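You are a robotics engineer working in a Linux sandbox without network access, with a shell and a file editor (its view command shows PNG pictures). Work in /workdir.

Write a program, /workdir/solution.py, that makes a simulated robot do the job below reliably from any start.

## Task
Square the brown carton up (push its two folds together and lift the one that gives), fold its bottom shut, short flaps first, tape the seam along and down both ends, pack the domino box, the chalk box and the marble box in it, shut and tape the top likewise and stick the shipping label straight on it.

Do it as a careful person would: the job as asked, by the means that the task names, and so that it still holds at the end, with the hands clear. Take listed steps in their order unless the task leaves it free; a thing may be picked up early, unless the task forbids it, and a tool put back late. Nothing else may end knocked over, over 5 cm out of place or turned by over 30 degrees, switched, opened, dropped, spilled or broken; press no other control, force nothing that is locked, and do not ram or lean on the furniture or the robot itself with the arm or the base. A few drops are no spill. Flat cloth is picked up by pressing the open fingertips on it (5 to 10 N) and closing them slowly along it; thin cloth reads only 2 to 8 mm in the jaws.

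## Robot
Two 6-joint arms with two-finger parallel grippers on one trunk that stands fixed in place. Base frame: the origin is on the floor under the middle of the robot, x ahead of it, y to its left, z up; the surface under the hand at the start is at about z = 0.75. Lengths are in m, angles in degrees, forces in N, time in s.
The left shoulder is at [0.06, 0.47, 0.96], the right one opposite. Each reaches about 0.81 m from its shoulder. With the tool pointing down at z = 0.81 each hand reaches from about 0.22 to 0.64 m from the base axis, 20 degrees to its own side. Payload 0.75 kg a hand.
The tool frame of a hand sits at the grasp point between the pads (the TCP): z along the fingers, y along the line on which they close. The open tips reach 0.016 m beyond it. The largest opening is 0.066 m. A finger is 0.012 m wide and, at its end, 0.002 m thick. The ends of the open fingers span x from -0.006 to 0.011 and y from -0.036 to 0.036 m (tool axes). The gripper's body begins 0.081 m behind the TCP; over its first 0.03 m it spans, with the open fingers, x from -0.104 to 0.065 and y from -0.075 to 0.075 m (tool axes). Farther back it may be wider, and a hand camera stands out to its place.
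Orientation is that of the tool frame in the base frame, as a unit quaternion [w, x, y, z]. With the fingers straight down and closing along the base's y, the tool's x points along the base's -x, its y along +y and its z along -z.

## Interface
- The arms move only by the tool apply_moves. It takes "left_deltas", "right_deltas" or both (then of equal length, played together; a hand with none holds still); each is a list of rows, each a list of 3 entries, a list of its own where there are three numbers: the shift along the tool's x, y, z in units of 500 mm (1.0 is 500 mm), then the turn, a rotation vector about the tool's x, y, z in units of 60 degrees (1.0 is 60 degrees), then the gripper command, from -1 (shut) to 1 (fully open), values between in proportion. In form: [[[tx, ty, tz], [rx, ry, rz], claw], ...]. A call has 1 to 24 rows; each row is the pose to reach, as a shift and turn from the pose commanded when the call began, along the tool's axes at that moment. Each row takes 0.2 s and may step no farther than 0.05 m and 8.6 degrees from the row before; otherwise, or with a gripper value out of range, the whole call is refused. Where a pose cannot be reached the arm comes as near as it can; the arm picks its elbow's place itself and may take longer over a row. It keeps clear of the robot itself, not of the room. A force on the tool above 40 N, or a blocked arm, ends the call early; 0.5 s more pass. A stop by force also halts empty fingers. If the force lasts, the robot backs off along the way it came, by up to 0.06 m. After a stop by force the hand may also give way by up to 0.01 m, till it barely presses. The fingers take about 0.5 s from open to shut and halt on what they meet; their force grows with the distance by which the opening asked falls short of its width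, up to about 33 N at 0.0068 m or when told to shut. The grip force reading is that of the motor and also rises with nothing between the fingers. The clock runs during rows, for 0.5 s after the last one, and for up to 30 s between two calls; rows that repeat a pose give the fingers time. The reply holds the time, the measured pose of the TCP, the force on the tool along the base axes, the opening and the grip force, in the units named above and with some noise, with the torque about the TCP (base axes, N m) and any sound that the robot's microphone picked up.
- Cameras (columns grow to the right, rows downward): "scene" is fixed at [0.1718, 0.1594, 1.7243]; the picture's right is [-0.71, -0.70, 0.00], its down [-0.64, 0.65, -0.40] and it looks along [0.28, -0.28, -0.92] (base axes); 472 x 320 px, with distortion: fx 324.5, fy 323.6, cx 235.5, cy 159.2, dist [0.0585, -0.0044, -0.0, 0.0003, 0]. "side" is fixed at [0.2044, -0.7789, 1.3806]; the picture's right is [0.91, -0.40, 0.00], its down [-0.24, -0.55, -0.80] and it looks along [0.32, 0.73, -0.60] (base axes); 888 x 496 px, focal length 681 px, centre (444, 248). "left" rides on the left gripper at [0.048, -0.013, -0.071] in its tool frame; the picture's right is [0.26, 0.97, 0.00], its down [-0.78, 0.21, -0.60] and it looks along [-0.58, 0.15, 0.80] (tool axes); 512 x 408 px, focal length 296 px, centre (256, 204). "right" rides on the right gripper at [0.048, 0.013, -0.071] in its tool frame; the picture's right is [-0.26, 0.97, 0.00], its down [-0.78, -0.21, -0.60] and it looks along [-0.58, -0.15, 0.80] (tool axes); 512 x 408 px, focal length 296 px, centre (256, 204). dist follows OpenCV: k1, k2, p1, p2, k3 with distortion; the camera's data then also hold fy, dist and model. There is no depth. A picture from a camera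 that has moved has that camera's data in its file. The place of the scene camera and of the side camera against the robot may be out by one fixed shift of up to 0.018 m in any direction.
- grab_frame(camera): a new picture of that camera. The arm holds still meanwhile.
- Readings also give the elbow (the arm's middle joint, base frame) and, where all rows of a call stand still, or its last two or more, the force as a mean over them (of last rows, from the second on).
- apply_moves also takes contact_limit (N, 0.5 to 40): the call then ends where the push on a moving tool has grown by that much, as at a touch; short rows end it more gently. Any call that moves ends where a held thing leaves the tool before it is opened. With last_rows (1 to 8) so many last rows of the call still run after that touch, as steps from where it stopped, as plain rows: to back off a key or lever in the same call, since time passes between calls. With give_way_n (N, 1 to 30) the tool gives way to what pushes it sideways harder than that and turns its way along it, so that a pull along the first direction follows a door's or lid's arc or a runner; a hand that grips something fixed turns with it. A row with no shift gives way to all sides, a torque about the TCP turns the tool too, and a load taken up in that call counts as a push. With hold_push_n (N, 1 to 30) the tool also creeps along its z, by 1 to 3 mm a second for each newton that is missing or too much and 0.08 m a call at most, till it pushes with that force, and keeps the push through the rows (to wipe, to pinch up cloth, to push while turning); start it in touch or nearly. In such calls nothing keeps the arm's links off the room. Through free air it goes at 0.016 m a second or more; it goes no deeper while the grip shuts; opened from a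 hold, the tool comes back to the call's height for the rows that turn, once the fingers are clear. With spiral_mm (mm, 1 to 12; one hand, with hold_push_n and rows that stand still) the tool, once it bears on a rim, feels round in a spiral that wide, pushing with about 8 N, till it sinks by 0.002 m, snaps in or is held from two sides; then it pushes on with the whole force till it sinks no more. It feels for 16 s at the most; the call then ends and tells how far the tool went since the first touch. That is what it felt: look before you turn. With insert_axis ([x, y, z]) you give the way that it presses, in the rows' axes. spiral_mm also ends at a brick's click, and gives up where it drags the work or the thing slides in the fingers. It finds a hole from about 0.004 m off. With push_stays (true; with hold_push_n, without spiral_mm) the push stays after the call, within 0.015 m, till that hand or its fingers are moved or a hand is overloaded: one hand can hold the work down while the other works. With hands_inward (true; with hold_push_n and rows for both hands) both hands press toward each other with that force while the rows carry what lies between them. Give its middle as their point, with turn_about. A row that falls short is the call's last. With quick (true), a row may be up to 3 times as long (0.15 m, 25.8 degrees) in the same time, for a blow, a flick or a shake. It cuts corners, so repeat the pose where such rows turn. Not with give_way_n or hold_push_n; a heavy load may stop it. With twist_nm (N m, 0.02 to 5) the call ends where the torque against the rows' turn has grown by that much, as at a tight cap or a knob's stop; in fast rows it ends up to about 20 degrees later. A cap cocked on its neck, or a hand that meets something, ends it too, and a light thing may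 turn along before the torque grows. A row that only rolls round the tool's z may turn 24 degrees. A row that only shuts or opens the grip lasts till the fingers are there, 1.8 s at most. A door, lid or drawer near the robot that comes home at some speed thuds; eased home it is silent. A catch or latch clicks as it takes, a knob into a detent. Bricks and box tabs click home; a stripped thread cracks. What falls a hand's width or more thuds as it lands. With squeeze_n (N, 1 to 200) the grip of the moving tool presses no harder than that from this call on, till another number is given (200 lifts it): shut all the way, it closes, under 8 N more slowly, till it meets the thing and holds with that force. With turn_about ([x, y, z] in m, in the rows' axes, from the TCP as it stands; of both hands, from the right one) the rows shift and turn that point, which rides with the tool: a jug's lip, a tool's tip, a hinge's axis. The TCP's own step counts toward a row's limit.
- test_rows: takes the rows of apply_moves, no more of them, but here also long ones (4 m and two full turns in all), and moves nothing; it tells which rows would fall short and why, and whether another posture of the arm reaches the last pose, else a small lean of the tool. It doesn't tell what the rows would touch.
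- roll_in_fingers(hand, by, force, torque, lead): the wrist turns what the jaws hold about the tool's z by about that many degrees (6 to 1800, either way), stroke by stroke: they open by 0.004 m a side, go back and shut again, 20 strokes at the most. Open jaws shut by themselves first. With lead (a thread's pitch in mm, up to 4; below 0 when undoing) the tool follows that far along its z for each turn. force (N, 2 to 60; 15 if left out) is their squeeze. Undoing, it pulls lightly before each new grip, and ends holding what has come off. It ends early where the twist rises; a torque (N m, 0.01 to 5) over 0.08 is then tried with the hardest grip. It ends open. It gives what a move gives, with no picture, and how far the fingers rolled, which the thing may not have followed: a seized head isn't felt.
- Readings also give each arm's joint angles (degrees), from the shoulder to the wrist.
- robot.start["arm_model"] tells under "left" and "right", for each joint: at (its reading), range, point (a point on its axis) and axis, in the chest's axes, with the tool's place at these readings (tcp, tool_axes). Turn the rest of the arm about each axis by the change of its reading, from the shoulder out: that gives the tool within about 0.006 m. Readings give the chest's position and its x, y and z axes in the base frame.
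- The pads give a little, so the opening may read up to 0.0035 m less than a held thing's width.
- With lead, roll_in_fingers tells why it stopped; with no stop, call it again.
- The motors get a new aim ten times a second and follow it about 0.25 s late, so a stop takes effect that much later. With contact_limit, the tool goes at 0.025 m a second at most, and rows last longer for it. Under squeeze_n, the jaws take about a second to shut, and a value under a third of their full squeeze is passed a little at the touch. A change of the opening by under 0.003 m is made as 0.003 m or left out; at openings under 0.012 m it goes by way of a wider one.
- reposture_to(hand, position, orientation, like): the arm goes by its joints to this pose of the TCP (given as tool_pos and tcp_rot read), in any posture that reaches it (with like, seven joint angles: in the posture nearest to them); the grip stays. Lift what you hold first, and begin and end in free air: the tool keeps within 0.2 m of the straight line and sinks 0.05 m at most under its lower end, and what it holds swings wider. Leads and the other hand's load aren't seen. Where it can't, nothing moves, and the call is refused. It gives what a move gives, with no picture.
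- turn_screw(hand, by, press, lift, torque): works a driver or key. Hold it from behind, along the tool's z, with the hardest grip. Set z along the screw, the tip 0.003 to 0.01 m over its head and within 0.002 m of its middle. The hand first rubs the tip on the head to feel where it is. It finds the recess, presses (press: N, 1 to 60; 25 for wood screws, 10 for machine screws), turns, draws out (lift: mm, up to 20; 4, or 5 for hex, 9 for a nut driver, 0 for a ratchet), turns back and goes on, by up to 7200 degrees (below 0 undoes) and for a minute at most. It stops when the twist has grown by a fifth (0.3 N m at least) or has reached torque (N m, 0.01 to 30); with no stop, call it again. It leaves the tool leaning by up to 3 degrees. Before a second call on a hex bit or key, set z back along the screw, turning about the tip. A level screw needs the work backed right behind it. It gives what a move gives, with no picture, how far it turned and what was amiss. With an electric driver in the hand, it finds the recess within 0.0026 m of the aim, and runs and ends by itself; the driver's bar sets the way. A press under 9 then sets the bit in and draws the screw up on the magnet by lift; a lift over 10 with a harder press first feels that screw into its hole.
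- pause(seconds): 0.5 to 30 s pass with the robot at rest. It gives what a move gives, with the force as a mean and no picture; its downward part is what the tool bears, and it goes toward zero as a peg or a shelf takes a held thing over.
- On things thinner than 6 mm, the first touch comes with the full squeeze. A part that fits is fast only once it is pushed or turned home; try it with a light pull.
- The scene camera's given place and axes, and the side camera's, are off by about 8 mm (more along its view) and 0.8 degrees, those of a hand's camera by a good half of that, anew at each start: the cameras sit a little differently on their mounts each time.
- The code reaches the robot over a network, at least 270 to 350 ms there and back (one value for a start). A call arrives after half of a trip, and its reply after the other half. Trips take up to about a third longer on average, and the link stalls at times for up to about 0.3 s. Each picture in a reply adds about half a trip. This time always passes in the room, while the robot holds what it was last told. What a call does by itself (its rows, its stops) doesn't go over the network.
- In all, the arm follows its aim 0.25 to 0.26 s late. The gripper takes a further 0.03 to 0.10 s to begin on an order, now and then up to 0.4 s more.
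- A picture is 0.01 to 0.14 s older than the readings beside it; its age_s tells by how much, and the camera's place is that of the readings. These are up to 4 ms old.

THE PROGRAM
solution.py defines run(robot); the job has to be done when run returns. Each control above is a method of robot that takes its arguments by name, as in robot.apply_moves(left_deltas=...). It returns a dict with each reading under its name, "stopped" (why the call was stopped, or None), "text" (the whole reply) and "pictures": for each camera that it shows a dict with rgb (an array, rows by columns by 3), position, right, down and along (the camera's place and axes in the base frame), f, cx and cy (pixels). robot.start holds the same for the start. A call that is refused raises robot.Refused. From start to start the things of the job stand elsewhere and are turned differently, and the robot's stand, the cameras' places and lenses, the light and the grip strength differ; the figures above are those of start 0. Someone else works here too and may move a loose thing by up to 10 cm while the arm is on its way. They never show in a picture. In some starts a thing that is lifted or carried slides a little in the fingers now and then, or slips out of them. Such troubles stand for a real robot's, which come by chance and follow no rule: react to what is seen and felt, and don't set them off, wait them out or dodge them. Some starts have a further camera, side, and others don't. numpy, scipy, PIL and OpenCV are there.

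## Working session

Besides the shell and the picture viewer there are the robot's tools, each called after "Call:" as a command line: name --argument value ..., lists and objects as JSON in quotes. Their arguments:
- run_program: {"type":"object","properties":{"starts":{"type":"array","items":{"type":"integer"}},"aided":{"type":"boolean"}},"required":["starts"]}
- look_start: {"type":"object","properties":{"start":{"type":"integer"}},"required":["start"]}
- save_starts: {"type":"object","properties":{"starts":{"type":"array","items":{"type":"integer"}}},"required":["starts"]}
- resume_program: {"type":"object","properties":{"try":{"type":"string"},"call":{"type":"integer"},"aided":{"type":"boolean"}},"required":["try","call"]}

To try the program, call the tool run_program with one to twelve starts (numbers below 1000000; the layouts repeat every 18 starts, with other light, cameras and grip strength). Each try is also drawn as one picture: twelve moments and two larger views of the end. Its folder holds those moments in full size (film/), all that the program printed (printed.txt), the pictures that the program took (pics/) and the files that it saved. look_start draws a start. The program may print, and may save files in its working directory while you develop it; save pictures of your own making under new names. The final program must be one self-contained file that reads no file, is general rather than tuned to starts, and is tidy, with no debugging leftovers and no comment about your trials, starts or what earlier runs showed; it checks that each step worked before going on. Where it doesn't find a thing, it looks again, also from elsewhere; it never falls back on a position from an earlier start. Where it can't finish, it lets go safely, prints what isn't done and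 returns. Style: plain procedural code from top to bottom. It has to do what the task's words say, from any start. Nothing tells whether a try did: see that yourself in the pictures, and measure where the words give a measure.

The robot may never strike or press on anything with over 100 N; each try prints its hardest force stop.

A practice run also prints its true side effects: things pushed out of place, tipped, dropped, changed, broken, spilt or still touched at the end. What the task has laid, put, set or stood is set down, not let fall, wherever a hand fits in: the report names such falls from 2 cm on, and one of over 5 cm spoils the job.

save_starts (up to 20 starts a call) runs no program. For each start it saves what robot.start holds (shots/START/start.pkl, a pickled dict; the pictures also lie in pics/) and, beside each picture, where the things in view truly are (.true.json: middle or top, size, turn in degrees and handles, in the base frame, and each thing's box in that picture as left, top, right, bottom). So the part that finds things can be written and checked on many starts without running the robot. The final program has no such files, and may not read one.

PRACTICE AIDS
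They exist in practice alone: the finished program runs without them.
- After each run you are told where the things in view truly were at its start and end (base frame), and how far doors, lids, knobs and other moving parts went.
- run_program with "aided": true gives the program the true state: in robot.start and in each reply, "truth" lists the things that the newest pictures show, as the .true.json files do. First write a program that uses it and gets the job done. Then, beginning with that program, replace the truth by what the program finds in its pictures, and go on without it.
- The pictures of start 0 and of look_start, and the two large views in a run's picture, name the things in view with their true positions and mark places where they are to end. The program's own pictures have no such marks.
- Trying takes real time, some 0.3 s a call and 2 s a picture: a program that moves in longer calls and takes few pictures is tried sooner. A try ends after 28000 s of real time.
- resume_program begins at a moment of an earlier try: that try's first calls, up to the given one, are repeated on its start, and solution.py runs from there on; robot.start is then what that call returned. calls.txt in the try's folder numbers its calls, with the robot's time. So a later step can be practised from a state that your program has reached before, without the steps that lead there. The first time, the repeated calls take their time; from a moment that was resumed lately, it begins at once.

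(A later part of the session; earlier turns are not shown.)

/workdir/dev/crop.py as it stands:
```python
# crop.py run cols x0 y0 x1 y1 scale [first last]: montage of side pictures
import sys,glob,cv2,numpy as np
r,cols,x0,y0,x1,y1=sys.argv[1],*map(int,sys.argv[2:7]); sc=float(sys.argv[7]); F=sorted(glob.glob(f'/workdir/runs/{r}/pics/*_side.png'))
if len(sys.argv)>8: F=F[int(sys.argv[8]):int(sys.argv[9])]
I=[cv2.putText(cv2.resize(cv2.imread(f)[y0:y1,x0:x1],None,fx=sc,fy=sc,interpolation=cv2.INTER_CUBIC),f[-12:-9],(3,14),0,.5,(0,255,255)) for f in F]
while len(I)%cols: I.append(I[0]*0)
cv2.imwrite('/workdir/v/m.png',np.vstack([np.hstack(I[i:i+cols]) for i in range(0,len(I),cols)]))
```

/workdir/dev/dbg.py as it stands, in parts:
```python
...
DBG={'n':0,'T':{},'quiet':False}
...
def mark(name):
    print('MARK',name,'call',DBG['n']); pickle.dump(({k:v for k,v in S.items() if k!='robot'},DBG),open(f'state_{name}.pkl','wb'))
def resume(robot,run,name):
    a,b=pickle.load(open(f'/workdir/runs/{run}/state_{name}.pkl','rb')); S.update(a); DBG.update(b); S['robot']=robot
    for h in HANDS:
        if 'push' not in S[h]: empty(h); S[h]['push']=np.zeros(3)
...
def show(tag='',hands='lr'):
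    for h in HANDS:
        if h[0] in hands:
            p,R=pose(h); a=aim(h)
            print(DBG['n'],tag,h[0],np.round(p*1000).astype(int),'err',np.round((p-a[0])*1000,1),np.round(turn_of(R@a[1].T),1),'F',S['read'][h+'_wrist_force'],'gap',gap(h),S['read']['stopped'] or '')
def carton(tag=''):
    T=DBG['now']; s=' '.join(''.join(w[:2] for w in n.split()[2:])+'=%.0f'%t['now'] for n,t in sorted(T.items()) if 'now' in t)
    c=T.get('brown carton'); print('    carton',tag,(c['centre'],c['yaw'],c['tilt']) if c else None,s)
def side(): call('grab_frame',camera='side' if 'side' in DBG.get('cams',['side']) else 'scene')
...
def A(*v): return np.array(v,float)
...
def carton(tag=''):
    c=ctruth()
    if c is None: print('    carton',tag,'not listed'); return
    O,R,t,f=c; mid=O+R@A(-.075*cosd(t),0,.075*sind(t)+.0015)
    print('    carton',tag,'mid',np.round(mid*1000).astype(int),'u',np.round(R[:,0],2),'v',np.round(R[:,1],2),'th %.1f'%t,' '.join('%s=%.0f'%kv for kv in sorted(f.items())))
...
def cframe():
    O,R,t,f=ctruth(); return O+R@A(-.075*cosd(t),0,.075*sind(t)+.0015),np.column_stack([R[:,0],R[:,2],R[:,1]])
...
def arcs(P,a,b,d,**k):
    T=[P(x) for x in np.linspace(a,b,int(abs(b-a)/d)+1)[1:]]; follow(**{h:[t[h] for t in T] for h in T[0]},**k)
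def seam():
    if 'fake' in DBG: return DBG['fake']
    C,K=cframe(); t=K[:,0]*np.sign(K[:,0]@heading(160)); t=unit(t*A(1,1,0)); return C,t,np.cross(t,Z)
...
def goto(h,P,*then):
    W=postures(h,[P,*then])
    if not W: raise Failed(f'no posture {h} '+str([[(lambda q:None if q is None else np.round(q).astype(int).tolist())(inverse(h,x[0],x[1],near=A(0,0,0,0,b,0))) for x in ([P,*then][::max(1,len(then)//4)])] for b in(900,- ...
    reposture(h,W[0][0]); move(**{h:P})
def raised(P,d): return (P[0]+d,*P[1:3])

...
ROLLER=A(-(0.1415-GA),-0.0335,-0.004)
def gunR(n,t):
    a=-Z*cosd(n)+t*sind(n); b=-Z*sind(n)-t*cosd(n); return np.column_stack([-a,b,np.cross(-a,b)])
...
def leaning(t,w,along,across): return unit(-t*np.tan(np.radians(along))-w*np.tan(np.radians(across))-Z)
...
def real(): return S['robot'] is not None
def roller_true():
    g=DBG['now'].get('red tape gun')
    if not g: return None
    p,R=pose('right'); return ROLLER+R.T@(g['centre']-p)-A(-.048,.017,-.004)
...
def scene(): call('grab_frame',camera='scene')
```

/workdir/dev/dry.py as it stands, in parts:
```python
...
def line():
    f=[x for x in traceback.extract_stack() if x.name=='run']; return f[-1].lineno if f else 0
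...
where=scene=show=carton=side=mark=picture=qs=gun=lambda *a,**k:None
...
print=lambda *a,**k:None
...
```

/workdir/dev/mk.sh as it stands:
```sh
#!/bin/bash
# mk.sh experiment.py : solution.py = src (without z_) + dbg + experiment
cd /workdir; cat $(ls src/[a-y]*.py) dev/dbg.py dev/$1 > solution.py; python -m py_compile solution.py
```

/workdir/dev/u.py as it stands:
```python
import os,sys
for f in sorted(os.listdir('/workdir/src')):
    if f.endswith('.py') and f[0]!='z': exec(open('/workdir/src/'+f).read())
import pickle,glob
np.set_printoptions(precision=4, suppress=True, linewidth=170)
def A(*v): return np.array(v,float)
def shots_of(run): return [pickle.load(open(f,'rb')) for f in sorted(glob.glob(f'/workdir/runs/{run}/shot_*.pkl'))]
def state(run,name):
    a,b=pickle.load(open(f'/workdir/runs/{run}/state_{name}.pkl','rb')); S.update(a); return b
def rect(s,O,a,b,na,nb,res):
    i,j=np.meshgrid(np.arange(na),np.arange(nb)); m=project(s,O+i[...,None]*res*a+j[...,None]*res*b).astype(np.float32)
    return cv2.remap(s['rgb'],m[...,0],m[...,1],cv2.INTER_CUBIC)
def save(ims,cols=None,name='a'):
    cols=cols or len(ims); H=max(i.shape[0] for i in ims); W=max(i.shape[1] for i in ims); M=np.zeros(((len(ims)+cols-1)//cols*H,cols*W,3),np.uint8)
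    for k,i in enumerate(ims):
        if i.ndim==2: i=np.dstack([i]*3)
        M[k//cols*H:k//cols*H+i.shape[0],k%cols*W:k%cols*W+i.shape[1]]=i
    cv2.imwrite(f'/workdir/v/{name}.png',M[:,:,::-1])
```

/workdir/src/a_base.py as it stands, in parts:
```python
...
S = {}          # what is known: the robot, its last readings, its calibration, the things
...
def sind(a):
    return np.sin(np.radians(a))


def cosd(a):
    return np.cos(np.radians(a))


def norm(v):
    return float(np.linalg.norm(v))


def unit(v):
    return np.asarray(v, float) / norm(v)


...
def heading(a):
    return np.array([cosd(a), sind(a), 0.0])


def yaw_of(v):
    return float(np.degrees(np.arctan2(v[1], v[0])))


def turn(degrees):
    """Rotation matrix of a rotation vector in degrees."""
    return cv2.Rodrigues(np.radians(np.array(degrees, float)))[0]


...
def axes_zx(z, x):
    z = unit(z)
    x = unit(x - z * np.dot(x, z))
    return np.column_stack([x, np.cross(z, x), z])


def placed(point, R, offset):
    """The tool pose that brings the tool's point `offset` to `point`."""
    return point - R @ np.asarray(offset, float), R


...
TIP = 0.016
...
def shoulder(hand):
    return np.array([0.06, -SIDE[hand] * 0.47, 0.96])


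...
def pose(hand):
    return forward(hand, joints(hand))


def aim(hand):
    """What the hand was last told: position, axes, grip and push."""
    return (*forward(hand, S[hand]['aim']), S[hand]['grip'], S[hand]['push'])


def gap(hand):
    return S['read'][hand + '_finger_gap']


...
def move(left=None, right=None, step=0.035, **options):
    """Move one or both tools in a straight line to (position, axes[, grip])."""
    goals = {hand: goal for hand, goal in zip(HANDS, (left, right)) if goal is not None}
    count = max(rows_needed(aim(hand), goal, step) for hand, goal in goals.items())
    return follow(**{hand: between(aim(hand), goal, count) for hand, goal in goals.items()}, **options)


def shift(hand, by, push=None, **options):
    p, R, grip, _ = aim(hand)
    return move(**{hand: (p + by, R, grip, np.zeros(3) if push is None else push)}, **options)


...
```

Call:
resume_program --try "045_start1" --call 124 --aided true

```text
start 1: the program ran to its end; ended at 243 s after 12 calls; force stops 0; side effects: parcel back bottom is still touched; parcel gun is still touched; picture: runs/046_start1/film.png
truly, at the start (base frame, m): domino box middle [0.273, 0.247, 0.773], turned -98.0 degrees; brown carton inside top [0.317, -0.008, 0.828], turned -90.0 degrees; chalk box middle [0.361, 0.214, 0.77], turned -91.0 degrees; marble box middle [0.375, 0.323, 0.778], turned -87.0 degrees; shipping label middle [0.487, 0.228, 0.831], turned -95.0 degrees; brown carton left wall middle [0.362, 0.027, 0.758], turned to 2.0 degrees (shut 90.0, open 0.0); brown carton front bottom flap middle [0.273, -0.009, 0.752], turned to 0.0 degrees (shut 90.0, open 0.0); brown carton left bottom flap middle [0.277, 0.027, 0.758], turned to 0.0 degrees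 (shut 90.0, open 0.0); brown carton back wall middle [0.363, -0.158, 0.761], turned to 178.0 degrees (shut 90.0, open 0.0); brown carton front top flap middle [0.451, -0.008, 0.752], turned to 0.0 degrees (shut 90.0, open 0.0); brown carton left top flap middle [0.447, 0.028, 0.758], turned to 0.0 degrees (shut 90.0, open 0.0); brown carton back bottom flap middle [0.274, -0.158, 0.761], turned to 0.0 degrees (shut 90.0, open 0.0); brown carton back top flap middle [0.452, -0.157, 0.761], turned to 0.0 degrees (shut 90.0, open 0.0); black packing board middle [0.391, 0.272, 0.753], turned -95.0 degrees; brown carton right wall middle [0.363, -0.193, 0.754], turned to 2.0 degrees (shut 90.0, open 0.0); brown carton right bottom flap middle [0.278, -0.194, 0.754], turned to -0.0 degrees (shut 90.0, open 0.0)
truly, at the end (base frame, m): brown carton middle [0.421, -0.047, 0.876], turned 156.0 degrees; domino box middle [0.273, 0.247, 0.773], turned -98.0 degrees; brown carton inside top [0.39, -0.118, 0.921], turned 156.0 degrees; chalk box middle [0.361, 0.214, 0.77], turned -91.0 degrees; marble box middle [0.375, 0.323, 0.778], turned -87.0 degrees; shipping label middle [0.487, 0.228, 0.831], turned -95.0 degrees; brown carton right bottom flap middle [0.322, -0.088, 0.923], turned to 90.0 degrees (shut 90.0, open 0.0); brown carton back bottom flap middle [0.373, -0.153, 0.927], turned to 90.3 degrees (shut 90.0, open 0.0); red tape gun middle [0.383, -0.123, 1.083], turned -26.0 degrees; brown carton right wall middle [0.287, -0.072, 0.876], turned to 89.7 degrees (shut 90.0, open 0.0); brown carton front bottom flap middle [0.405, -0.082, 0.927], turned to 90.2 degrees (shut 90.0, open 0.0); brown carton back wall middle [0.358, -0.188, 0.876], turned to 90.3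 degrees (shut 90.0, open 0.0); brown carton left bottom flap middle [0.457, -0.147, 0.923], turned to 90.0 degrees (shut 90.0, open 0.0); brown carton right top flap middle [0.287, -0.072, 0.792], turned to -0.0 degrees (shut 90.0, open 0.0); brown carton back top flap middle [0.358, -0.187, 0.788], turned to 0.7 degrees (shut 90.0, open 0.0); brown carton left wall middle [0.491, -0.163, 0.876], turned to 89.7 degrees (shut 90.0, open 0.0)
truly, parts that move: brown carton left wall turns from 90 (shut) to 0 (open) degrees: 2 at the start, 2 to 89.7 on the way, 89.7 at the end; brown carton front bottom flap turns from 90 (shut) to 0 (open) degrees: 0 at the start, 0 to 90.2 on the way, 90.2 at the end; brown carton left bottom flap turns from 90 (shut) to 0 (open) degrees: 0 at the start, 0 to 90 on the way, 90 at the end; brown carton back wall turns from 90 (shut) to 0 (open) degrees: 178 at the start, 90.3 to 178 on the way, 90.3 at the end; brown carton front top flap turns from 90 (shut) to 0 (open) degrees: 0 at the start, 0 to 1.6 on the way, 1.5 at the end; brown carton left top flap turns from 90 (shut) to 0 (open) degrees: 0 at the start, 0 to 0 on the way, 0 at the end; brown carton back bottom flap turns from 90 (shut) to 0 (open) degrees: 0 at the start, 0 to 90.3 on the way, 90.3 at the end; brown carton back top flap turns from 90 (shut) to 0 (open) degrees: 0 at the start, 0 to 0.7 on the way, 0.7 at the end
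125 near roller u,w,z [-138.    2.    3.] n 14 F [1.1, 0.5, -2.0] T [-0.13, 0.09, -0.09] gap 0.0217 []
126 press roller u,w,z [-123.   -0.    2.] n 15 F [12.7, -1.8, -6.9] T [-0.41, -0.37, -0.13] gap 0.0217 []
    carton  mid [ 397 -128  876] u [ 0.89 -0.46 -0.  ] v [-0. -0. -1.] th 88.6 babo=90 bat=0 fbo=87 lbo=90 rbo=90 rt=-0
127 up roller u,w,z [-121.   -0.   53.] n 10 F [3.0, -0.9, -6.8] T [-0.07, -0.31, 0.11] gap 0.0217 []
    carton  mid [ 397 -128  876] u [ 0.89 -0.46  0.  ] v [ 0.  0. -1.] th 88.6 babo=90 bat=0 fbo=87 ft=2 lbo=90 rbo=90 rt=-0
129 corner roller u,w,z [-121.   -6.   52.] n -11 F [9.3, 1.4, -5.5] T [0.03, -0.1, 0.17] gap 0.0217 []
   >> 130 ['heard: rip']
130 top roller u,w,z [-78. -14.  52.] n -31 F [14.3, 0.4, -4.5] T [-0.31, -0.98, 0.08] gap 0.0253 []
    carton  mid [ 389 -122  884] u [ 0.89 -0.45  0.07] v [ 0.06 -0.03 -1.  ] th 88.6 babo=90 bat=0 fbo=87 lbo=90 rbo=90 rt=-0
   >> 133 ['heard: rip']
133 mid roller u,w,z [-24. -12.  59.] n -30 F [6.5, 3.3, -0.3] T [-0.08, -0.32, 0.1] gap 0.0235 []
    carton  mid [ 389 -118  876] u [ 0.91 -0.41 -0.  ] v [-0. -0. -1.] th 89.7 babo=90 bat=1 fbo=90 lbo=90 rbo=90 rt=-0
MARK mid call 136
['brown carton', 'domino box', 'brown carton inside', 'chalk box', 'marble box', 'shipping label', 'brown carton right bottom flap', 'brown carton back bottom flap', 'red tape gun', 'brown carton right wall', 'brown carton front bottom flap', 'brown carton back wall', 'brown carton left bottom flap', 'brown carton right top flap', 'brown carton back top flap', 'brown carton left wall']
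```

```bash
cd /workdir && ls runs/046_start1/pics && python3 - <<'EOF'
import cv2,glob,numpy as np
fs=sorted(glob.glob('runs/046_start1/pics/*scene.png'))
a=[cv2.resize(cv2.imread(f)[20:200,170:370],None,fx=2.6,fy=2.6,interpolation=cv2.INTER_CUBIC) for f in fs]
fs=sorted(glob.glob('runs/046_start1/pics/*side.png'))[-2:]
b=[cv2.resize(cv2.imread(f)[60:360,300:690],None,fx=2,fy=2,interpolation=cv2.INTER_CUBIC) for f in fs]
a=np.hstack(a); b=np.hstack(b); w=max(a.shape[1],b.shape[1])
cv2.imwrite('v/m.png',np.vstack([np.pad(x,((0,0),(0,w-x.shape[1]),(0,0))) for x in(a,b)]))
EOF
```

```text
163_right.json
163_right.png
168_scene.json
168_scene.png
171_scene.json
171_scene.png
172_side.json
172_side.png
174_scene.json
174_scene.png
175_side.json
175_side.png
176_right.json
176_right.png
```

View /workdir/v/m.png

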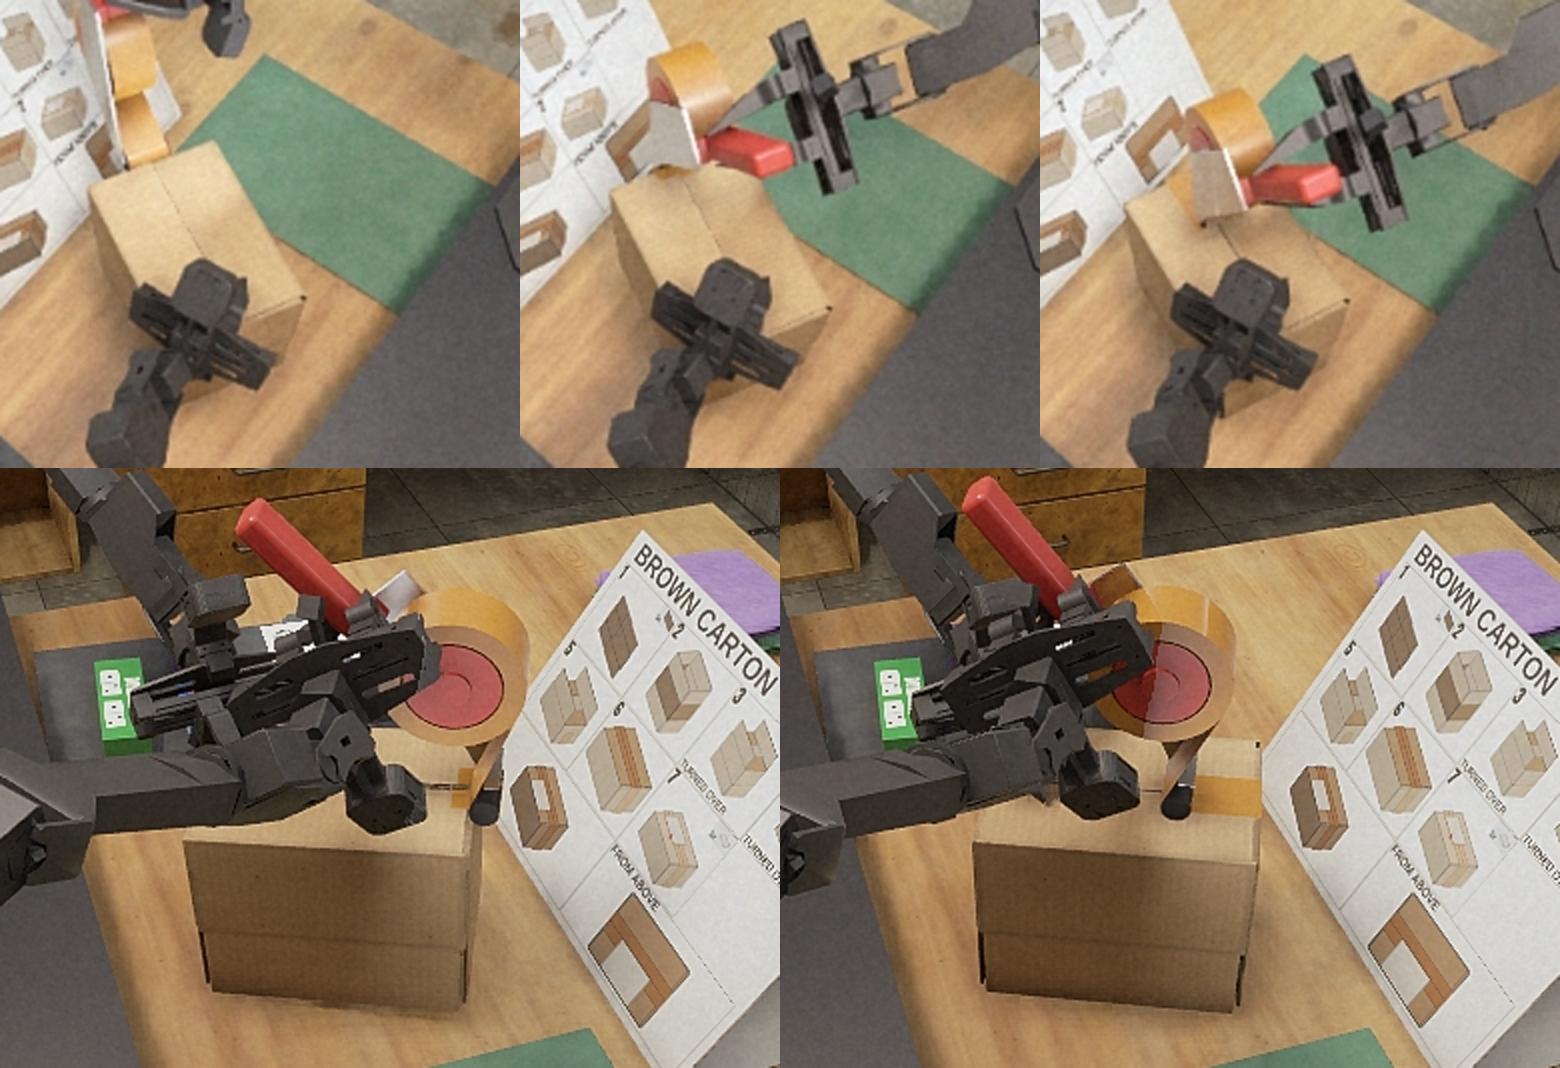

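```bash
cd /workdir && cat > dev/e33.py <<'EOF'
def run(robot):
    resume(robot,'046_start1','mid'); C,t,w=seam()
    RO=roller_true() if real() else ROLLER; S['right']['point']=RO
    def at(u,z,n,F=0*Z): return (*placed(C+t*u+Z*z,gunR(n,t),RO),-1.0,F)
    U,H=0.1135+0.012,0.0525+0.012
    shift('left',Z*0.05+w*0.06+t*0.02); carton()
    RL=axes_zx(leaning(t,w,10,48),-Z); onA=(*placed(C+t*0.0+w*0.058+Z*0.0523,RL,(0.007,0,TIP)),-1.0)
    goto('left',raised(onA,Z*0.04+w*0.03),onA); move(left=raised(onA,Z*0.005),step=0.02); move(left=(*onA,-Z*12),step=0.003,hold=1); show('onA','l'); carton()
    move(right=at(0.06,H,-45,-Z*8+t*3),step=0.008); where('60'); carton()
    move(right=at(U-0.012,H,-58,-Z*8+t*3),step=0.008,hold=1); where('end'); carton(); side(); mark('end')
    arcs(lambda a: dict(right=at(U-0.012+0.012*sind(a),H-0.012+0.012*cosd(a),-60,turn(-w*a)@(-Z*6+t*3))),0,90,15); where('corner')
    move(right=at(U,0.0,-60,-t*5-Z*3),step=0.006,hold=1); where('down'); carton(); side(); scene(); mark('down')
    for n in(-52,-44,-36,-28):
        move(right=at(U,0.0,n,-t*5-Z*3),step=0.006,hold=1); where('cut'); carton()
    side()
    move(right=at(U+0.03,0.0,-30),step=0.006,hold=1); where('off'); carton(); side(); scene()
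EOF
python3 dev/dry.py e33.py -v && dev/mk.sh e33.py; python3 -c "
import numpy as np
from scipy.spatial.transform import Rotation as R
t=np.array([-1,0,0.]);Z=np.array([0,0,1.]);w=np.cross(t,Z);print(w,R.from_rotvec(-w*np.pi/2).apply(-Z),R.from_rotvec(-w*np.pi/2).apply(t))"
```

```text
line 6  [[53, 20, 102, 107, 32, -121]]
line 8  [[41, 41, 55, 47, 67, -76]]
line 8  [[44, 45, 55, 48, 62, -77]]
line 8  [[44, 45, 55, 48, 62, -78]]
FAILED line [9] the right hand cannot reach [ 0.261 -0.06   1.102]
[ 0.  1. -0.] [ 1.00000000e+00  0.00000000e+00 -2.22044605e-16] [-2.22044605e-16  0.00000000e+00 -1.00000000e+00]
```

```bash
cd /workdir
cat >> dev/dbg.py <<'EOF'
def gun_frame():
    g=DBG['now'].get('red tape gun')
    if not g: return None
    p,R=pose('right'); d=unit(g['centre']-g['handles'][0]); z=unit(R[:,2]-d*(d@R[:,2])); a=turn(z*10.3)@d
    return np.array(g['centre']),a,np.cross(-z,a),z
def where(tag=''):
    f=gun_frame(); C,t,w=seam(); p,R=pose('right')
    if f is None: print(tag,'no gun listed'); return
    G,a,b,z=f; C,K=cframe(); up=K[:,2]*np.sign(K[2,2]); t=K[:,0]*np.sign(K[:,0]@t); d=G+a*.1415-b*.0505-C; ax=R[:,0]*np.sign(R[:,0]@a)
    print(DBG['n'],tag,'roller',np.round(A(d@t,d@w,d@up)*1000),'n %.0f gun %.0f piv %.0f'%(np.degrees(np.arcsin(ax@t)),np.degrees(np.arcsin(a@t)),np.degrees(np.arcsin(a@R[:,2]))),'err',np.round(A(t,w,Z)@(p-aim('right')[0])*1000),'F',np.round(A(t,w,Z)@S['read']['right_wrist_force'],1),'Tz %.2f'%(R[:,2]@S['read']['right_torque']),'gap',gap('right'),'C',np.round(C*1000),[n for n in DBG['now'] if 'tape' in n and 'gun' not in n] or '')
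def roller_true():
    G,a,b,z=gun_frame(); p,R=pose('right'); return R.T@(G+a*.1415-b*.0505-p)
EOF
cat > dev/e34.py <<'EOF'
def run(robot):
    resume(robot,'045_start1','gun'); C,t,w=seam()
    RO=roller_true() if real() else ROLLER; S['right']['point']=RO; print(RO)
    def at(u,z,n,F=0*Z): return (*placed(C+t*u+Z*z,gunR(n,t),RO),-1.0,F)
    U,H=0.1135+0.012,0.0525+0.012
    for n,F in((14,3),(14,7),(32,3),(32,7)):
        move(right=at(-U-0.012,-0.01,n),step=0.02,hold=1); where('near')
        move(right=at(-U,-0.01,n,t*F),step=0.003,hold=3); where('press%d'%F)
        move(right=at(-U,0.02,n,t*F),step=0.005); where('up')
        move(right=at(-U-0.03,0.09,n),step=0.01); where('back'); side()
        if 'rip' in S['read']['text']: break
EOF
python3 dev/dry.py e34.py && dev/mk.sh e34.py
```

```text
line 7 r:stand=6 [[5, 37, 84, 109, 62, 86]]
line 8 r:stand=8 [[6, 35, 87, 110, 62, 84]]
line 9 r:stand=17 [[6, 32, 86, 108, 61, 89]]
line 7 r:stand=6 [[5, 37, 84, 109, 62, 86]]
line 8 r:stand=8 [[6, 35, 87, 110, 62, 84]]
line 9 r:stand=17 [[6, 32, 86, 108, 61, 89]]
ok
```

Call:
resume_program --try "045_start1" --call 124 --aided true

```text
start 1: the program crashed; ended at 225 s after 0 calls; force stops 0; side effects: parcel back bottom is still touched; parcel gun is still touched; parcel front bottom is still touched; picture: runs/047_start1/film.png
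truly, at the start (base frame, m): domino box middle [0.273, 0.247, 0.773], turned -98.0 degrees; brown carton inside top [0.317, -0.008, 0.828], turned -90.0 degrees; chalk box middle [0.361, 0.214, 0.77], turned -91.0 degrees; marble box middle [0.375, 0.323, 0.778], turned -87.0 degrees; shipping label middle [0.487, 0.228, 0.831], turned -95.0 degrees; brown carton left wall middle [0.362, 0.027, 0.758], turned to 2.0 degrees (shut 90.0, open 0.0); brown carton front bottom flap middle [0.273, -0.009, 0.752], turned to 0.0 degrees (shut 90.0, open 0.0); brown carton left bottom flap middle [0.277, 0.027, 0.758], turned to 0.0 degrees (shut 90.0, open 0.0); brown carton back wall middle [0.363, -0.158, 0.761], turned to 178.0 degrees (shut 90.0, open 0.0); brown carton front top flap middle [0.451, -0.008, 0.752], turned to 0.0 degrees (shut 90.0, open 0.0); brown carton left top flap middle [0.447, 0.028, 0.758], turned to 0.0 degrees (shut 90.0, open 0.0); brown carton back bottom flap middle [0.274, -0.158, 0.761], turned to 0.0 degrees (shut 90.0, open 0.0); brown carton back top flap middle [0.452, -0.157, 0.761], turned to 0.0 degrees (shut 90.0, open 0.0); black packing board middle [0.391, 0.272, 0.753], turned -95.0 degrees; brown carton right wall middle [0.363, -0.193, 0.754], turned to 2.0 degrees (shut 90.0, open 0.0); brown carton right bottom flap middle [0.278, -0.194, 0.754], turned to -0.0 degrees (shut 90.0, open 0.0)
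truly, at the end (base frame, m): brown carton middle [0.435, -0.06, 0.876], turned 152.0 degrees; domino box middle [0.273, 0.247, 0.773], turned -98.0 degrees; brown carton inside top [0.399, -0.128, 0.921], turned 152.0 degrees; chalk box middle [0.361, 0.214, 0.77], turned -91.0 degrees; marble box middle [0.375, 0.323, 0.778], turned -87.0 degrees; shipping label middle [0.487, 0.228, 0.831], turned -95.0 degrees; brown carton right bottom flap middle [0.332, -0.094, 0.923], turned to 90.0 degrees (shut 90.0, open 0.0); red tape gun middle [0.586, -0.213, 1.136], turned 140.0 degrees; brown carton right wall middle [0.298, -0.076, 0.876], turned to 88.6 degrees (shut 90.0, open 0.0); brown carton back bottom flap middle [0.378, -0.161, 0.927], turned to 90.3 degrees (shut 90.0, open 0.0); brown carton front bottom flap middle [0.417, -0.094, 0.929], turned to 87.1 degrees (shut 90.0, open 0.0); brown carton back wall middle [0.36, -0.195, 0.876], turned to 91.4 degrees (shut 90.0, open 0.0); brown carton left bottom flap middle [0.463, -0.161, 0.923], turned to 90.0 degrees (shut 90.0, open 0.0); brown carton right top flap middle [0.298, -0.076, 0.792], turned to -0.0 degrees (shut 90.0, open 0.0); brown carton back top flap middle [0.36, -0.195, 0.788], turned to 0.0 degrees (shut 90.0, open 0.0); brown carton front top flap middle [0.434, -0.061, 0.788], turned to 1.5 degrees (shut 90.0, open 0.0)
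truly, parts that move: brown carton left wall turns from 90 (shut) to 0 (open) degrees: 2 at the start, 2 to 2 on the way, 2 at the end; brown carton front bottom flap turns from 90 (shut) to 0 (open) degrees: 0 at the start, 0 to 87.1 on the way, 87.1 at the end; brown carton left bottom flap turns from 90 (shut) to 0 (open) degrees: 0 at the start, 0 to 90 on the way, 90 at the end; brown carton back wall turns from 90 (shut) to 0 (open) degrees: 178 at the start, 91.4 to 178 on the way, 91.4 at the end; brown carton front top flap turns from 90 (shut) to 0 (open) degrees: 0 at the start, 0 to 1.5 on the way, 1.5 at the end; brown carton left top flap turns from 90 (shut) to 0 (open) degrees: 0 at the start, 0 to 0 on the way, 0 at the end; brown carton back bottom flap turns from 90 (shut) to 0 (open) degrees: 0 at the start, 0 to 90.3 on the way, 90.3 at the end; brown carton back top flap turns from 90 (shut) to 0 (open) degrees: 0 at the start, 0 to 0 on the way, 0 at the end
Traceback (most recent call last):
  File "solution.py", line 676, in run
    RO=roller_true() if real() else ROLLER; S['right']['point']=RO; print(RO)
       ~~~~~~~~~~~^^
  File "solution.py", line 673, in roller_true
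    G,a,b,z=gun_frame(); p,R=pose('right'); return R.T@(G+a*.1415-b*.0505-p)
            ~~~~~~~~~^^
  File "solution.py", line 665, in gun_frame
    p,R=pose('right'); d=unit(g['centre']-g['handles'][0]); z=unit(R[:,2]-d*(d@R[:,2])); a=turn(z*10.3)@d
                              ~~~~~~~~~~~^~~~~~~~~~~~~~~~
TypeError: unsupported operand type(s) for -: 'list' and 'list'
```

```bash
cd /workdir && sed -i "s/d=unit(g\['centre'\]-g\['handles'\]\[0\])/d=unit(np.array(g['centre'])-g['handles'][0])/" dev/dbg.py && dev/mk.sh e34.py
```

```text
(no output)
```

Call:
resume_program --try "045_start1" --call 124 --aided true

```text
start 1: the program ran to its end; ended at 245 s after 10 calls; force stops 0; side effects: parcel back bottom is still touched; parcel gun is still touched; parcel front bottom is still touched; picture: runs/048_start1/film.png
truly, at the start (base frame, m): domino box middle [0.273, 0.247, 0.773], turned -98.0 degrees; brown carton inside top [0.317, -0.008, 0.828], turned -90.0 degrees; chalk box middle [0.361, 0.214, 0.77], turned -91.0 degrees; marble box middle [0.375, 0.323, 0.778], turned -87.0 degrees; shipping label middle [0.487, 0.228, 0.831], turned -95.0 degrees; brown carton left wall middle [0.362, 0.027, 0.758], turned to 2.0 degrees (shut 90.0, open 0.0); brown carton front bottom flap middle [0.273, -0.009, 0.752], turned to 0.0 degrees (shut 90.0, open 0.0); brown carton left bottom flap middle [0.277, 0.027, 0.758], turned to 0.0 degrees (shut 90.0, open 0.0); brown carton back wall middle [0.363, -0.158, 0.761], turned to 178.0 degrees (shut 90.0, open 0.0); brown carton front top flap middle [0.451, -0.008, 0.752], turned to 0.0 degrees (shut 90.0, open 0.0); brown carton left top flap middle [0.447, 0.028, 0.758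], turned to 0.0 degrees (shut 90.0, open 0.0); brown carton back bottom flap middle [0.274, -0.158, 0.761], turned to 0.0 degrees (shut 90.0, open 0.0); brown carton back top flap middle [0.452, -0.157, 0.761], turned to 0.0 degrees (shut 90.0, open 0.0); black packing board middle [0.391, 0.272, 0.753], turned -95.0 degrees; brown carton right wall middle [0.363, -0.193, 0.754], turned to 2.0 degrees (shut 90.0, open 0.0); brown carton right bottom flap middle [0.278, -0.194, 0.754], turned to -0.0 degrees (shut 90.0, open 0.0)
truly, at the end (base frame, m): brown carton middle [0.434, -0.06, 0.876], turned 152.0 degrees; domino box middle [0.273, 0.247, 0.773], turned -98.0 degrees; brown carton inside top [0.399, -0.128, 0.921], turned 152.0 degrees; chalk box middle [0.361, 0.214, 0.77], turned -91.0 degrees; marble box middle [0.375, 0.323, 0.778], turned -87.0 degrees; shipping label middle [0.487, 0.228, 0.831], turned -95.0 degrees; brown carton right bottom flap middle [0.332, -0.094, 0.923], turned to 90.0 degrees (shut 90.0, open 0.0); red tape gun middle [0.606, -0.239, 1.093], turned 144.0 degrees; brown carton right wall middle [0.298, -0.076, 0.876], turned to 88.6 degrees (shut 90.0, open 0.0); brown carton back bottom flap middle [0.378, -0.161, 0.927], turned to 90.3 degrees (shut 90.0, open 0.0); brown carton front bottom flap middle [0.417, -0.094, 0.929], turned to 87.1 degrees (shut 90.0, open 0.0); brown carton back wall middle [0.36, -0.195, 0.876], turned to 91.4 degrees (shut 90.0, open 0.0); brown carton left bottom flap middle [0.463, -0.161, 0.923], turned to 90.0 degrees (shut 90.0, open 0.0); brown carton right top flap middle [0.298, -0.076, 0.792], turned to -0.0 degrees (shut 90.0, open 0.0); brown carton back top flap middle [0.36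, -0.195, 0.788], turned to 0.1 degrees (shut 90.0, open 0.0); brown carton front top flap middle [0.434, -0.061, 0.788], turned to 1.5 degrees (shut 90.0, open 0.0)
truly, parts that move: brown carton left wall turns from 90 (shut) to 0 (open) degrees: 2 at the start, 2 to 88.6 on the way, 88.6 at the end; brown carton front bottom flap turns from 90 (shut) to 0 (open) degrees: 0 at the start, 0 to 87.1 on the way, 87.1 at the end; brown carton left bottom flap turns from 90 (shut) to 0 (open) degrees: 0 at the start, 0 to 90 on the way, 90 at the end; brown carton back wall turns from 90 (shut) to 0 (open) degrees: 178 at the start, 91.4 to 178 on the way, 91.4 at the end; brown carton front top flap turns from 90 (shut) to 0 (open) degrees: 0 at the start, 0 to 1.5 on the way, 1.5 at the end; brown carton left top flap turns from 90 (shut) to 0 (open) degrees: 0 at the start, 0 to 0 on the way, 0 at the end; brown carton back bottom flap turns from 90 (shut) to 0 (open) degrees: 0 at the start, 0 to 90.3 on the way, 90.3 at the end; brown carton back top flap turns from 90 (shut) to 0 (open) degrees: 0 at the start, 0 to 0.1 on the way, 0.1 at the end
[-0.1787 -0.0383  0.0102]
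125 near roller [-139.    1.   -8.] n 13 gun 13 piv 1 err [-0.  1.  4.] F [-0.6  0.5 -1. ] Tz 0.01 gap 0.0217 C [ 397. -128.  876.] 
126 press3 roller [-125.    0.   -8.] n 15 gun 14 piv 1 err [-1. -1.  2.] F [-10.4   3.5  -7.1] Tz -0.53 gap 0.0217 C [ 397. -128.  876.] 
127 up roller [-127.   -2.   16.] n 15 gun 13 piv 1 err [-1.  0. -1.] F [ -3.4  -0.4 -10. ] Tz -0.53 gap 0.0217 C [ 397. -128.  876.] 
128 back roller [-156.    0.   89.] n 14 gun 12 piv 1 err [ 0. -0.  2.] F [ 0.2 -0.3 -7.3] Tz 0.02 gap 0.0217 C [ 397. -128.  876.] 
130 near roller [-140.    3.   -9.] n 14 gun 13 piv 1 err [-0.  1.  3.] F [-1.2  0.2 -1.5] Tz 0.00 gap 0.0217 C [ 397. -128.  876.] 
131 press7 roller [-126.    0.  -12.] n 17 gun 13 piv 1 err [-0.  1.  1.] F [-12.3   5.   -7. ] Tz -0.76 gap 0.0221 C [ 397. -128.  876.] 
   >> 132 ['heard: rip']
132 up roller [-126.   -0.   12.] n 18 gun 12 piv 1 err [ 3.  2. -4.] F [-5.2  0.7 -9.9] Tz -0.77 gap 0.0225 C [ 397. -128.  876.] 
   >> 133 ['heard: rip']
133 back roller [-156.    3.   89.] n 14 gun 13 piv 2 err [-0.  0.  3.] F [ 0.2 -0.5 -7.4] Tz 0.02 gap 0.0217 C [ 397. -128.  876.]
```

```bash
cd /workdir && python3 dev/crop.py 048_start1 2 440 60 760 360 2.2; ls runs/048_start1/film
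```

```text
00_224s.png
01_224s.png
02_224s.png
03_237s.png
04_237s.png
05_237s.png
06_237s.png
07_237s.png
08_237s.png
09_245s.png
10_245s.png
11_245s.png
```

View /workdir/v/m.png

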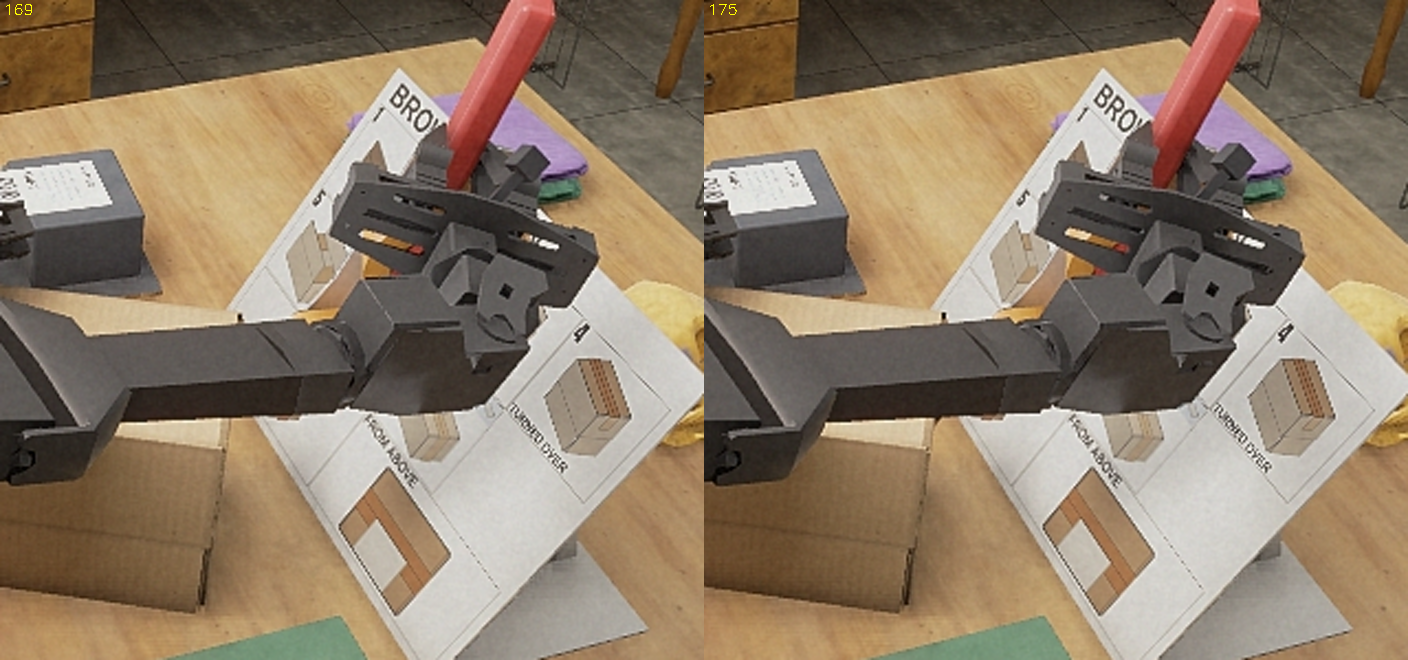

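```bash
cd /workdir && python3 - <<'EOF'
import cv2,numpy as np
a=[cv2.imread('runs/048_start1/film/'+f) for f in('03_237s.png','11_245s.png')]; print(a[0].shape)
s=a[0].shape[1]/472
cv2.imwrite('v/m.png',np.hstack([cv2.resize(x[0:int(130*s),int(150*s):int(300*s)],(750,650),interpolation=cv2.INTER_CUBIC) for x in a]))
EOF
```

```text
(400, 640, 3)
```

View /workdir/v/m.png

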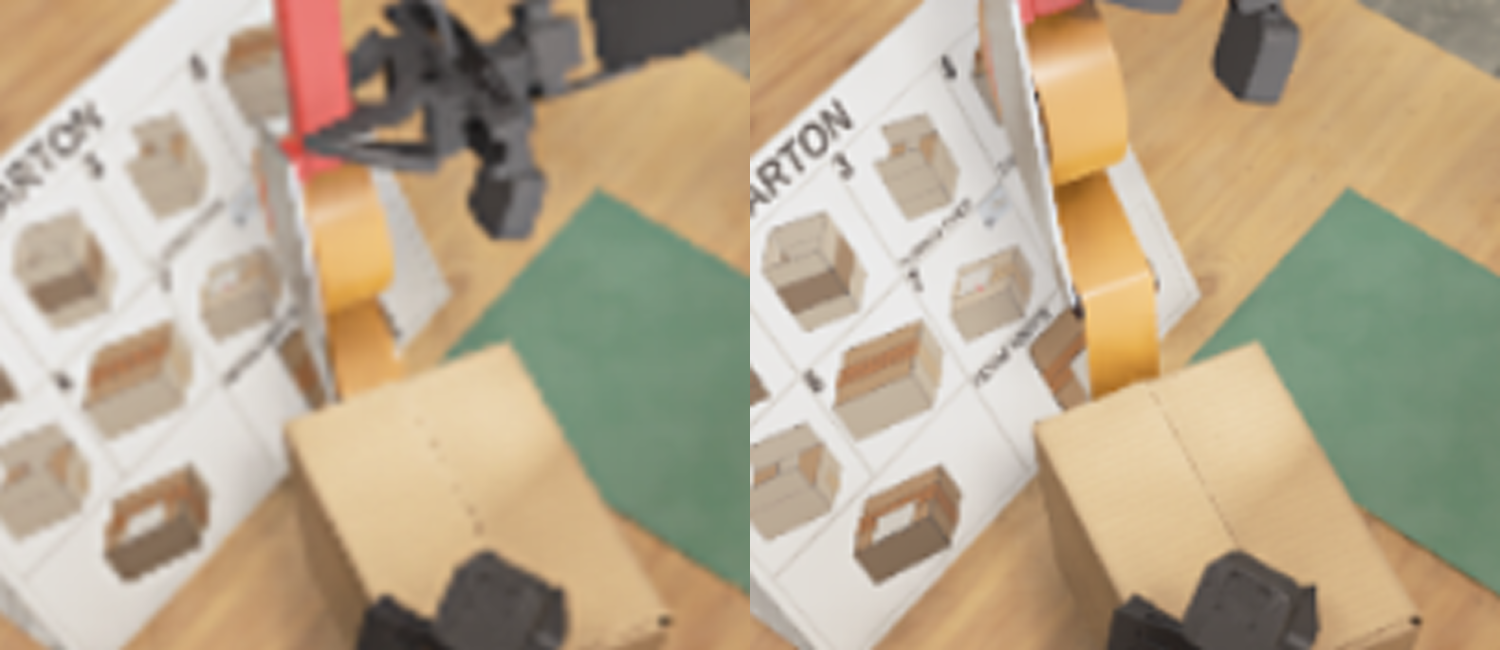

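```bash
cd /workdir
cat dev/lay.py; python3 - <<'EOF'
exec(open('/workdir/dev/u.py').read())
import glob,json
for k in range(18):
    T={}
    for f in glob.glob(f'/workdir/shots/{k}/**/*.true.json',recursive=True):
        d=json.load(open(f)); d=d if isinstance(d,list) else d.get('things',d)
        for t in d: T[t['name']]=t
    g=T.get('red tape gun')
    if not g: print(k,'none',[n for n in T if 'carton' not in n]); continue
    c=np.array(g['centre']); d=c-g['handles'][0]; yaw=yaw_of(d)-10.5; P=c+heading(yaw)*-.048-heading(yaw+90)*.017
    print(k,c,'yaw %.0f'%yaw,'az %.0f'%yaw_of(P-shoulder('right')),'q6 %.0f'%(yaw_of(P-shoulder('right'))-yaw),'r %.3f'%norm((P-shoulder('right'))[:2]),[ (n,T[n]['centre'],T[n]['yaw']) for n in T if 'green' in n and 'centre' in T[n]])
EOF
```

```text
import json,glob,numpy as np
def layout(k):
    T={}
    for f in sorted(glob.glob(f'/workdir/shots/{k}/pics/*.true.json')):
        for t in json.load(open(f))['things']: T.setdefault(t['name'],t)
    return T
if __name__=='__main__':
    names=set()
    for k in range(18):
        T=layout(k); names|=set(T); s=f'{k:2d}'
        for n in ['brown carton front bottom flap','black packing board','green side board','red tape gun','label feeder','domino box','chalk box','marble box']:
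            t=T.get(n)
            s+=' | '+(('%4d %4d %4d'%(t['centre'][0]*1000,t['centre'][1]*1000,t.get('yaw',T.get('brown carton inside',{}).get('yaw',0)))) if t else ' '*14)
        print(s)
    print(names)
    for n in ['green side board','red tape gun','label feeder']: print([layout(k).get(n) for k in range(18) if n in layout(k)][0])
0 none ['domino box', 'chalk box', 'marble box', 'shipping label', 'black packing board', 'label feeder']
1 none ['domino box', 'chalk box', 'marble box', 'shipping label', 'black packing board']
2 none ['domino box', 'chalk box', 'marble box', 'shipping label', 'black packing board', 'label feeder']
3 none ['domino box', 'chalk box', 'marble box', 'shipping label', 'black packing board', 'label feeder']
4 none ['domino box', 'chalk box', 'marble box', 'shipping label', 'black packing board', 'label feeder']
5 none ['domino box', 'chalk box', 'marble box', 'shipping label', 'black packing board']
6 none ['domino box', 'chalk box', 'marble box', 'shipping label', 'label feeder', 'black packing board']
7 none ['domino box', 'chalk box', 'marble box', 'shipping label', 'black packing board', 'label feeder']
8 none ['domino box', 'chalk box', 'marble box', 'shipping label', 'black packing board']
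9 none ['domino box', 'chalk box', 'marble box', 'shipping label', 'black packing board', 'label feeder']
10 none ['domino box', 'chalk box', 'marble box', 'shipping label', 'black packing board', 'label feeder']
11 none ['domino box', 'chalk box', 'marble box', 'shipping label', 'black packing board', 'label feeder']
12 none ['domino box', 'chalk box', 'marble box', 'shipping label', 'black packing board']
13 none ['domino box', 'chalk box', 'marble box', 'shipping label', 'black packing board', 'label feeder']
14 none ['domino box', 'chalk box', 'marble box', 'shipping label']
15 none ['domino box', 'chalk box', 'marble box', 'shipping label', 'black packing board']
16 none ['domino box', 'chalk box', 'marble box', 'shipping label', 'black packing board', 'label feeder']
17 none ['domino box', 'chalk box', 'marble box', 'shipping label', 'black packing board', 'label feeder']
```

```bash
cd /workdir && cat dev/vis0.py | head -40; python3 - <<'EOF'
import pickle,cv2,numpy as np
out=[]
for k in range(18):
    s=pickle.load(open(f'/workdir/shots/{k}/start.pkl','rb')); P=s['pictures']; c=P.get('side') or P['scene']
    xs=np.arange(.70,.10,-.002); ys=np.arange(-.1,-.62,-.002); Xg,Yg=np.meshgrid(xs,ys,indexing='ij'); p=np.stack([Xg,Yg,np.full_like(Xg,.79)],-1)-c['position']
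    d=p@np.array([c['right'],c['down'],c['along']]).T; x=d[...,0]/d[...,2]; y=d[...,1]/d[...,2]
    k1=(c.get('dist') or [0])[0]; f=1+k1*(x*x+y*y)
    im=cv2.remap(c['rgb'][...,::-1].copy(),(x*f*c['f']+c['cx']).astype('f4'),(y*f*c['f']+c['cy']).astype('f4'),1)
    for v in np.arange(.2,.7,.1): cv2.line(im,(0,int((.7-v)/.002)),(8,int((.7-v)/.002)),(255,255,0))
    cv2.circle(im,(int(.37/.002),299),4,(255,0,0),-1)
    cv2.putText(im,str(k),(5,15),0,.5,(0,255,255)); out.append(im)
cv2.imwrite('/workdir/v/m.png',np.vstack([np.hstack(out[i:i+6]) for i in(0,6,12)]))
EOF
```

```text
def camR(c): return np.column_stack([c['right'],c['down'],c['along']])
def project(c,P):
    q=(np.asarray(P,float)-c['position'])@camR(c); x=q[...,0]/q[...,2]; y=q[...,1]/q[...,2]
    if 'dist' in c:
        k=c['dist']; r2=x*x+y*y; s=1+k[0]*r2+k[1]*r2*r2+k[4]*r2**3
        x,y=x*s+2*k[2]*x*y+k[3]*(r2+2*x*x),y*s+k[2]*(r2+2*y*y)+2*k[3]*x*y
    return np.stack([c['cx']+c['f']*x,c['cy']+c.get('fy',c['f'])*y],-1)
def ray(c,px):
    px=np.asarray(px,float); K=np.array([[c['f'],0,c['cx']],[0,c.get('fy',c['f']),c['cy']],[0,0,1]])
    n=cv2.undistortPoints(px.reshape(-1,1,2),K,np.array(c.get('dist',np.zeros(5)),float)).reshape(px.shape)
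    return np.concatenate([n,np.ones(px.shape[:-1]+(1,))],-1)@camR(c).T
def on_plane(c,px,z):
    d=ray(c,px); return c['position']+d*((z-c['position'][2])/d[...,2])[...,None]
def rectify(c,O,a,b,na,nb,res):
    i,j=np.meshgrid(np.arange(na),np.arange(nb))
    P=O+i[...,None]*res*np.array(a)+j[...,None]*res*np.array(b); m=project(c,P).astype(np.float32)
    return cv2.remap(c['rgb'],m[...,0],m[...,1],cv2.INTER_CUBIC)
```

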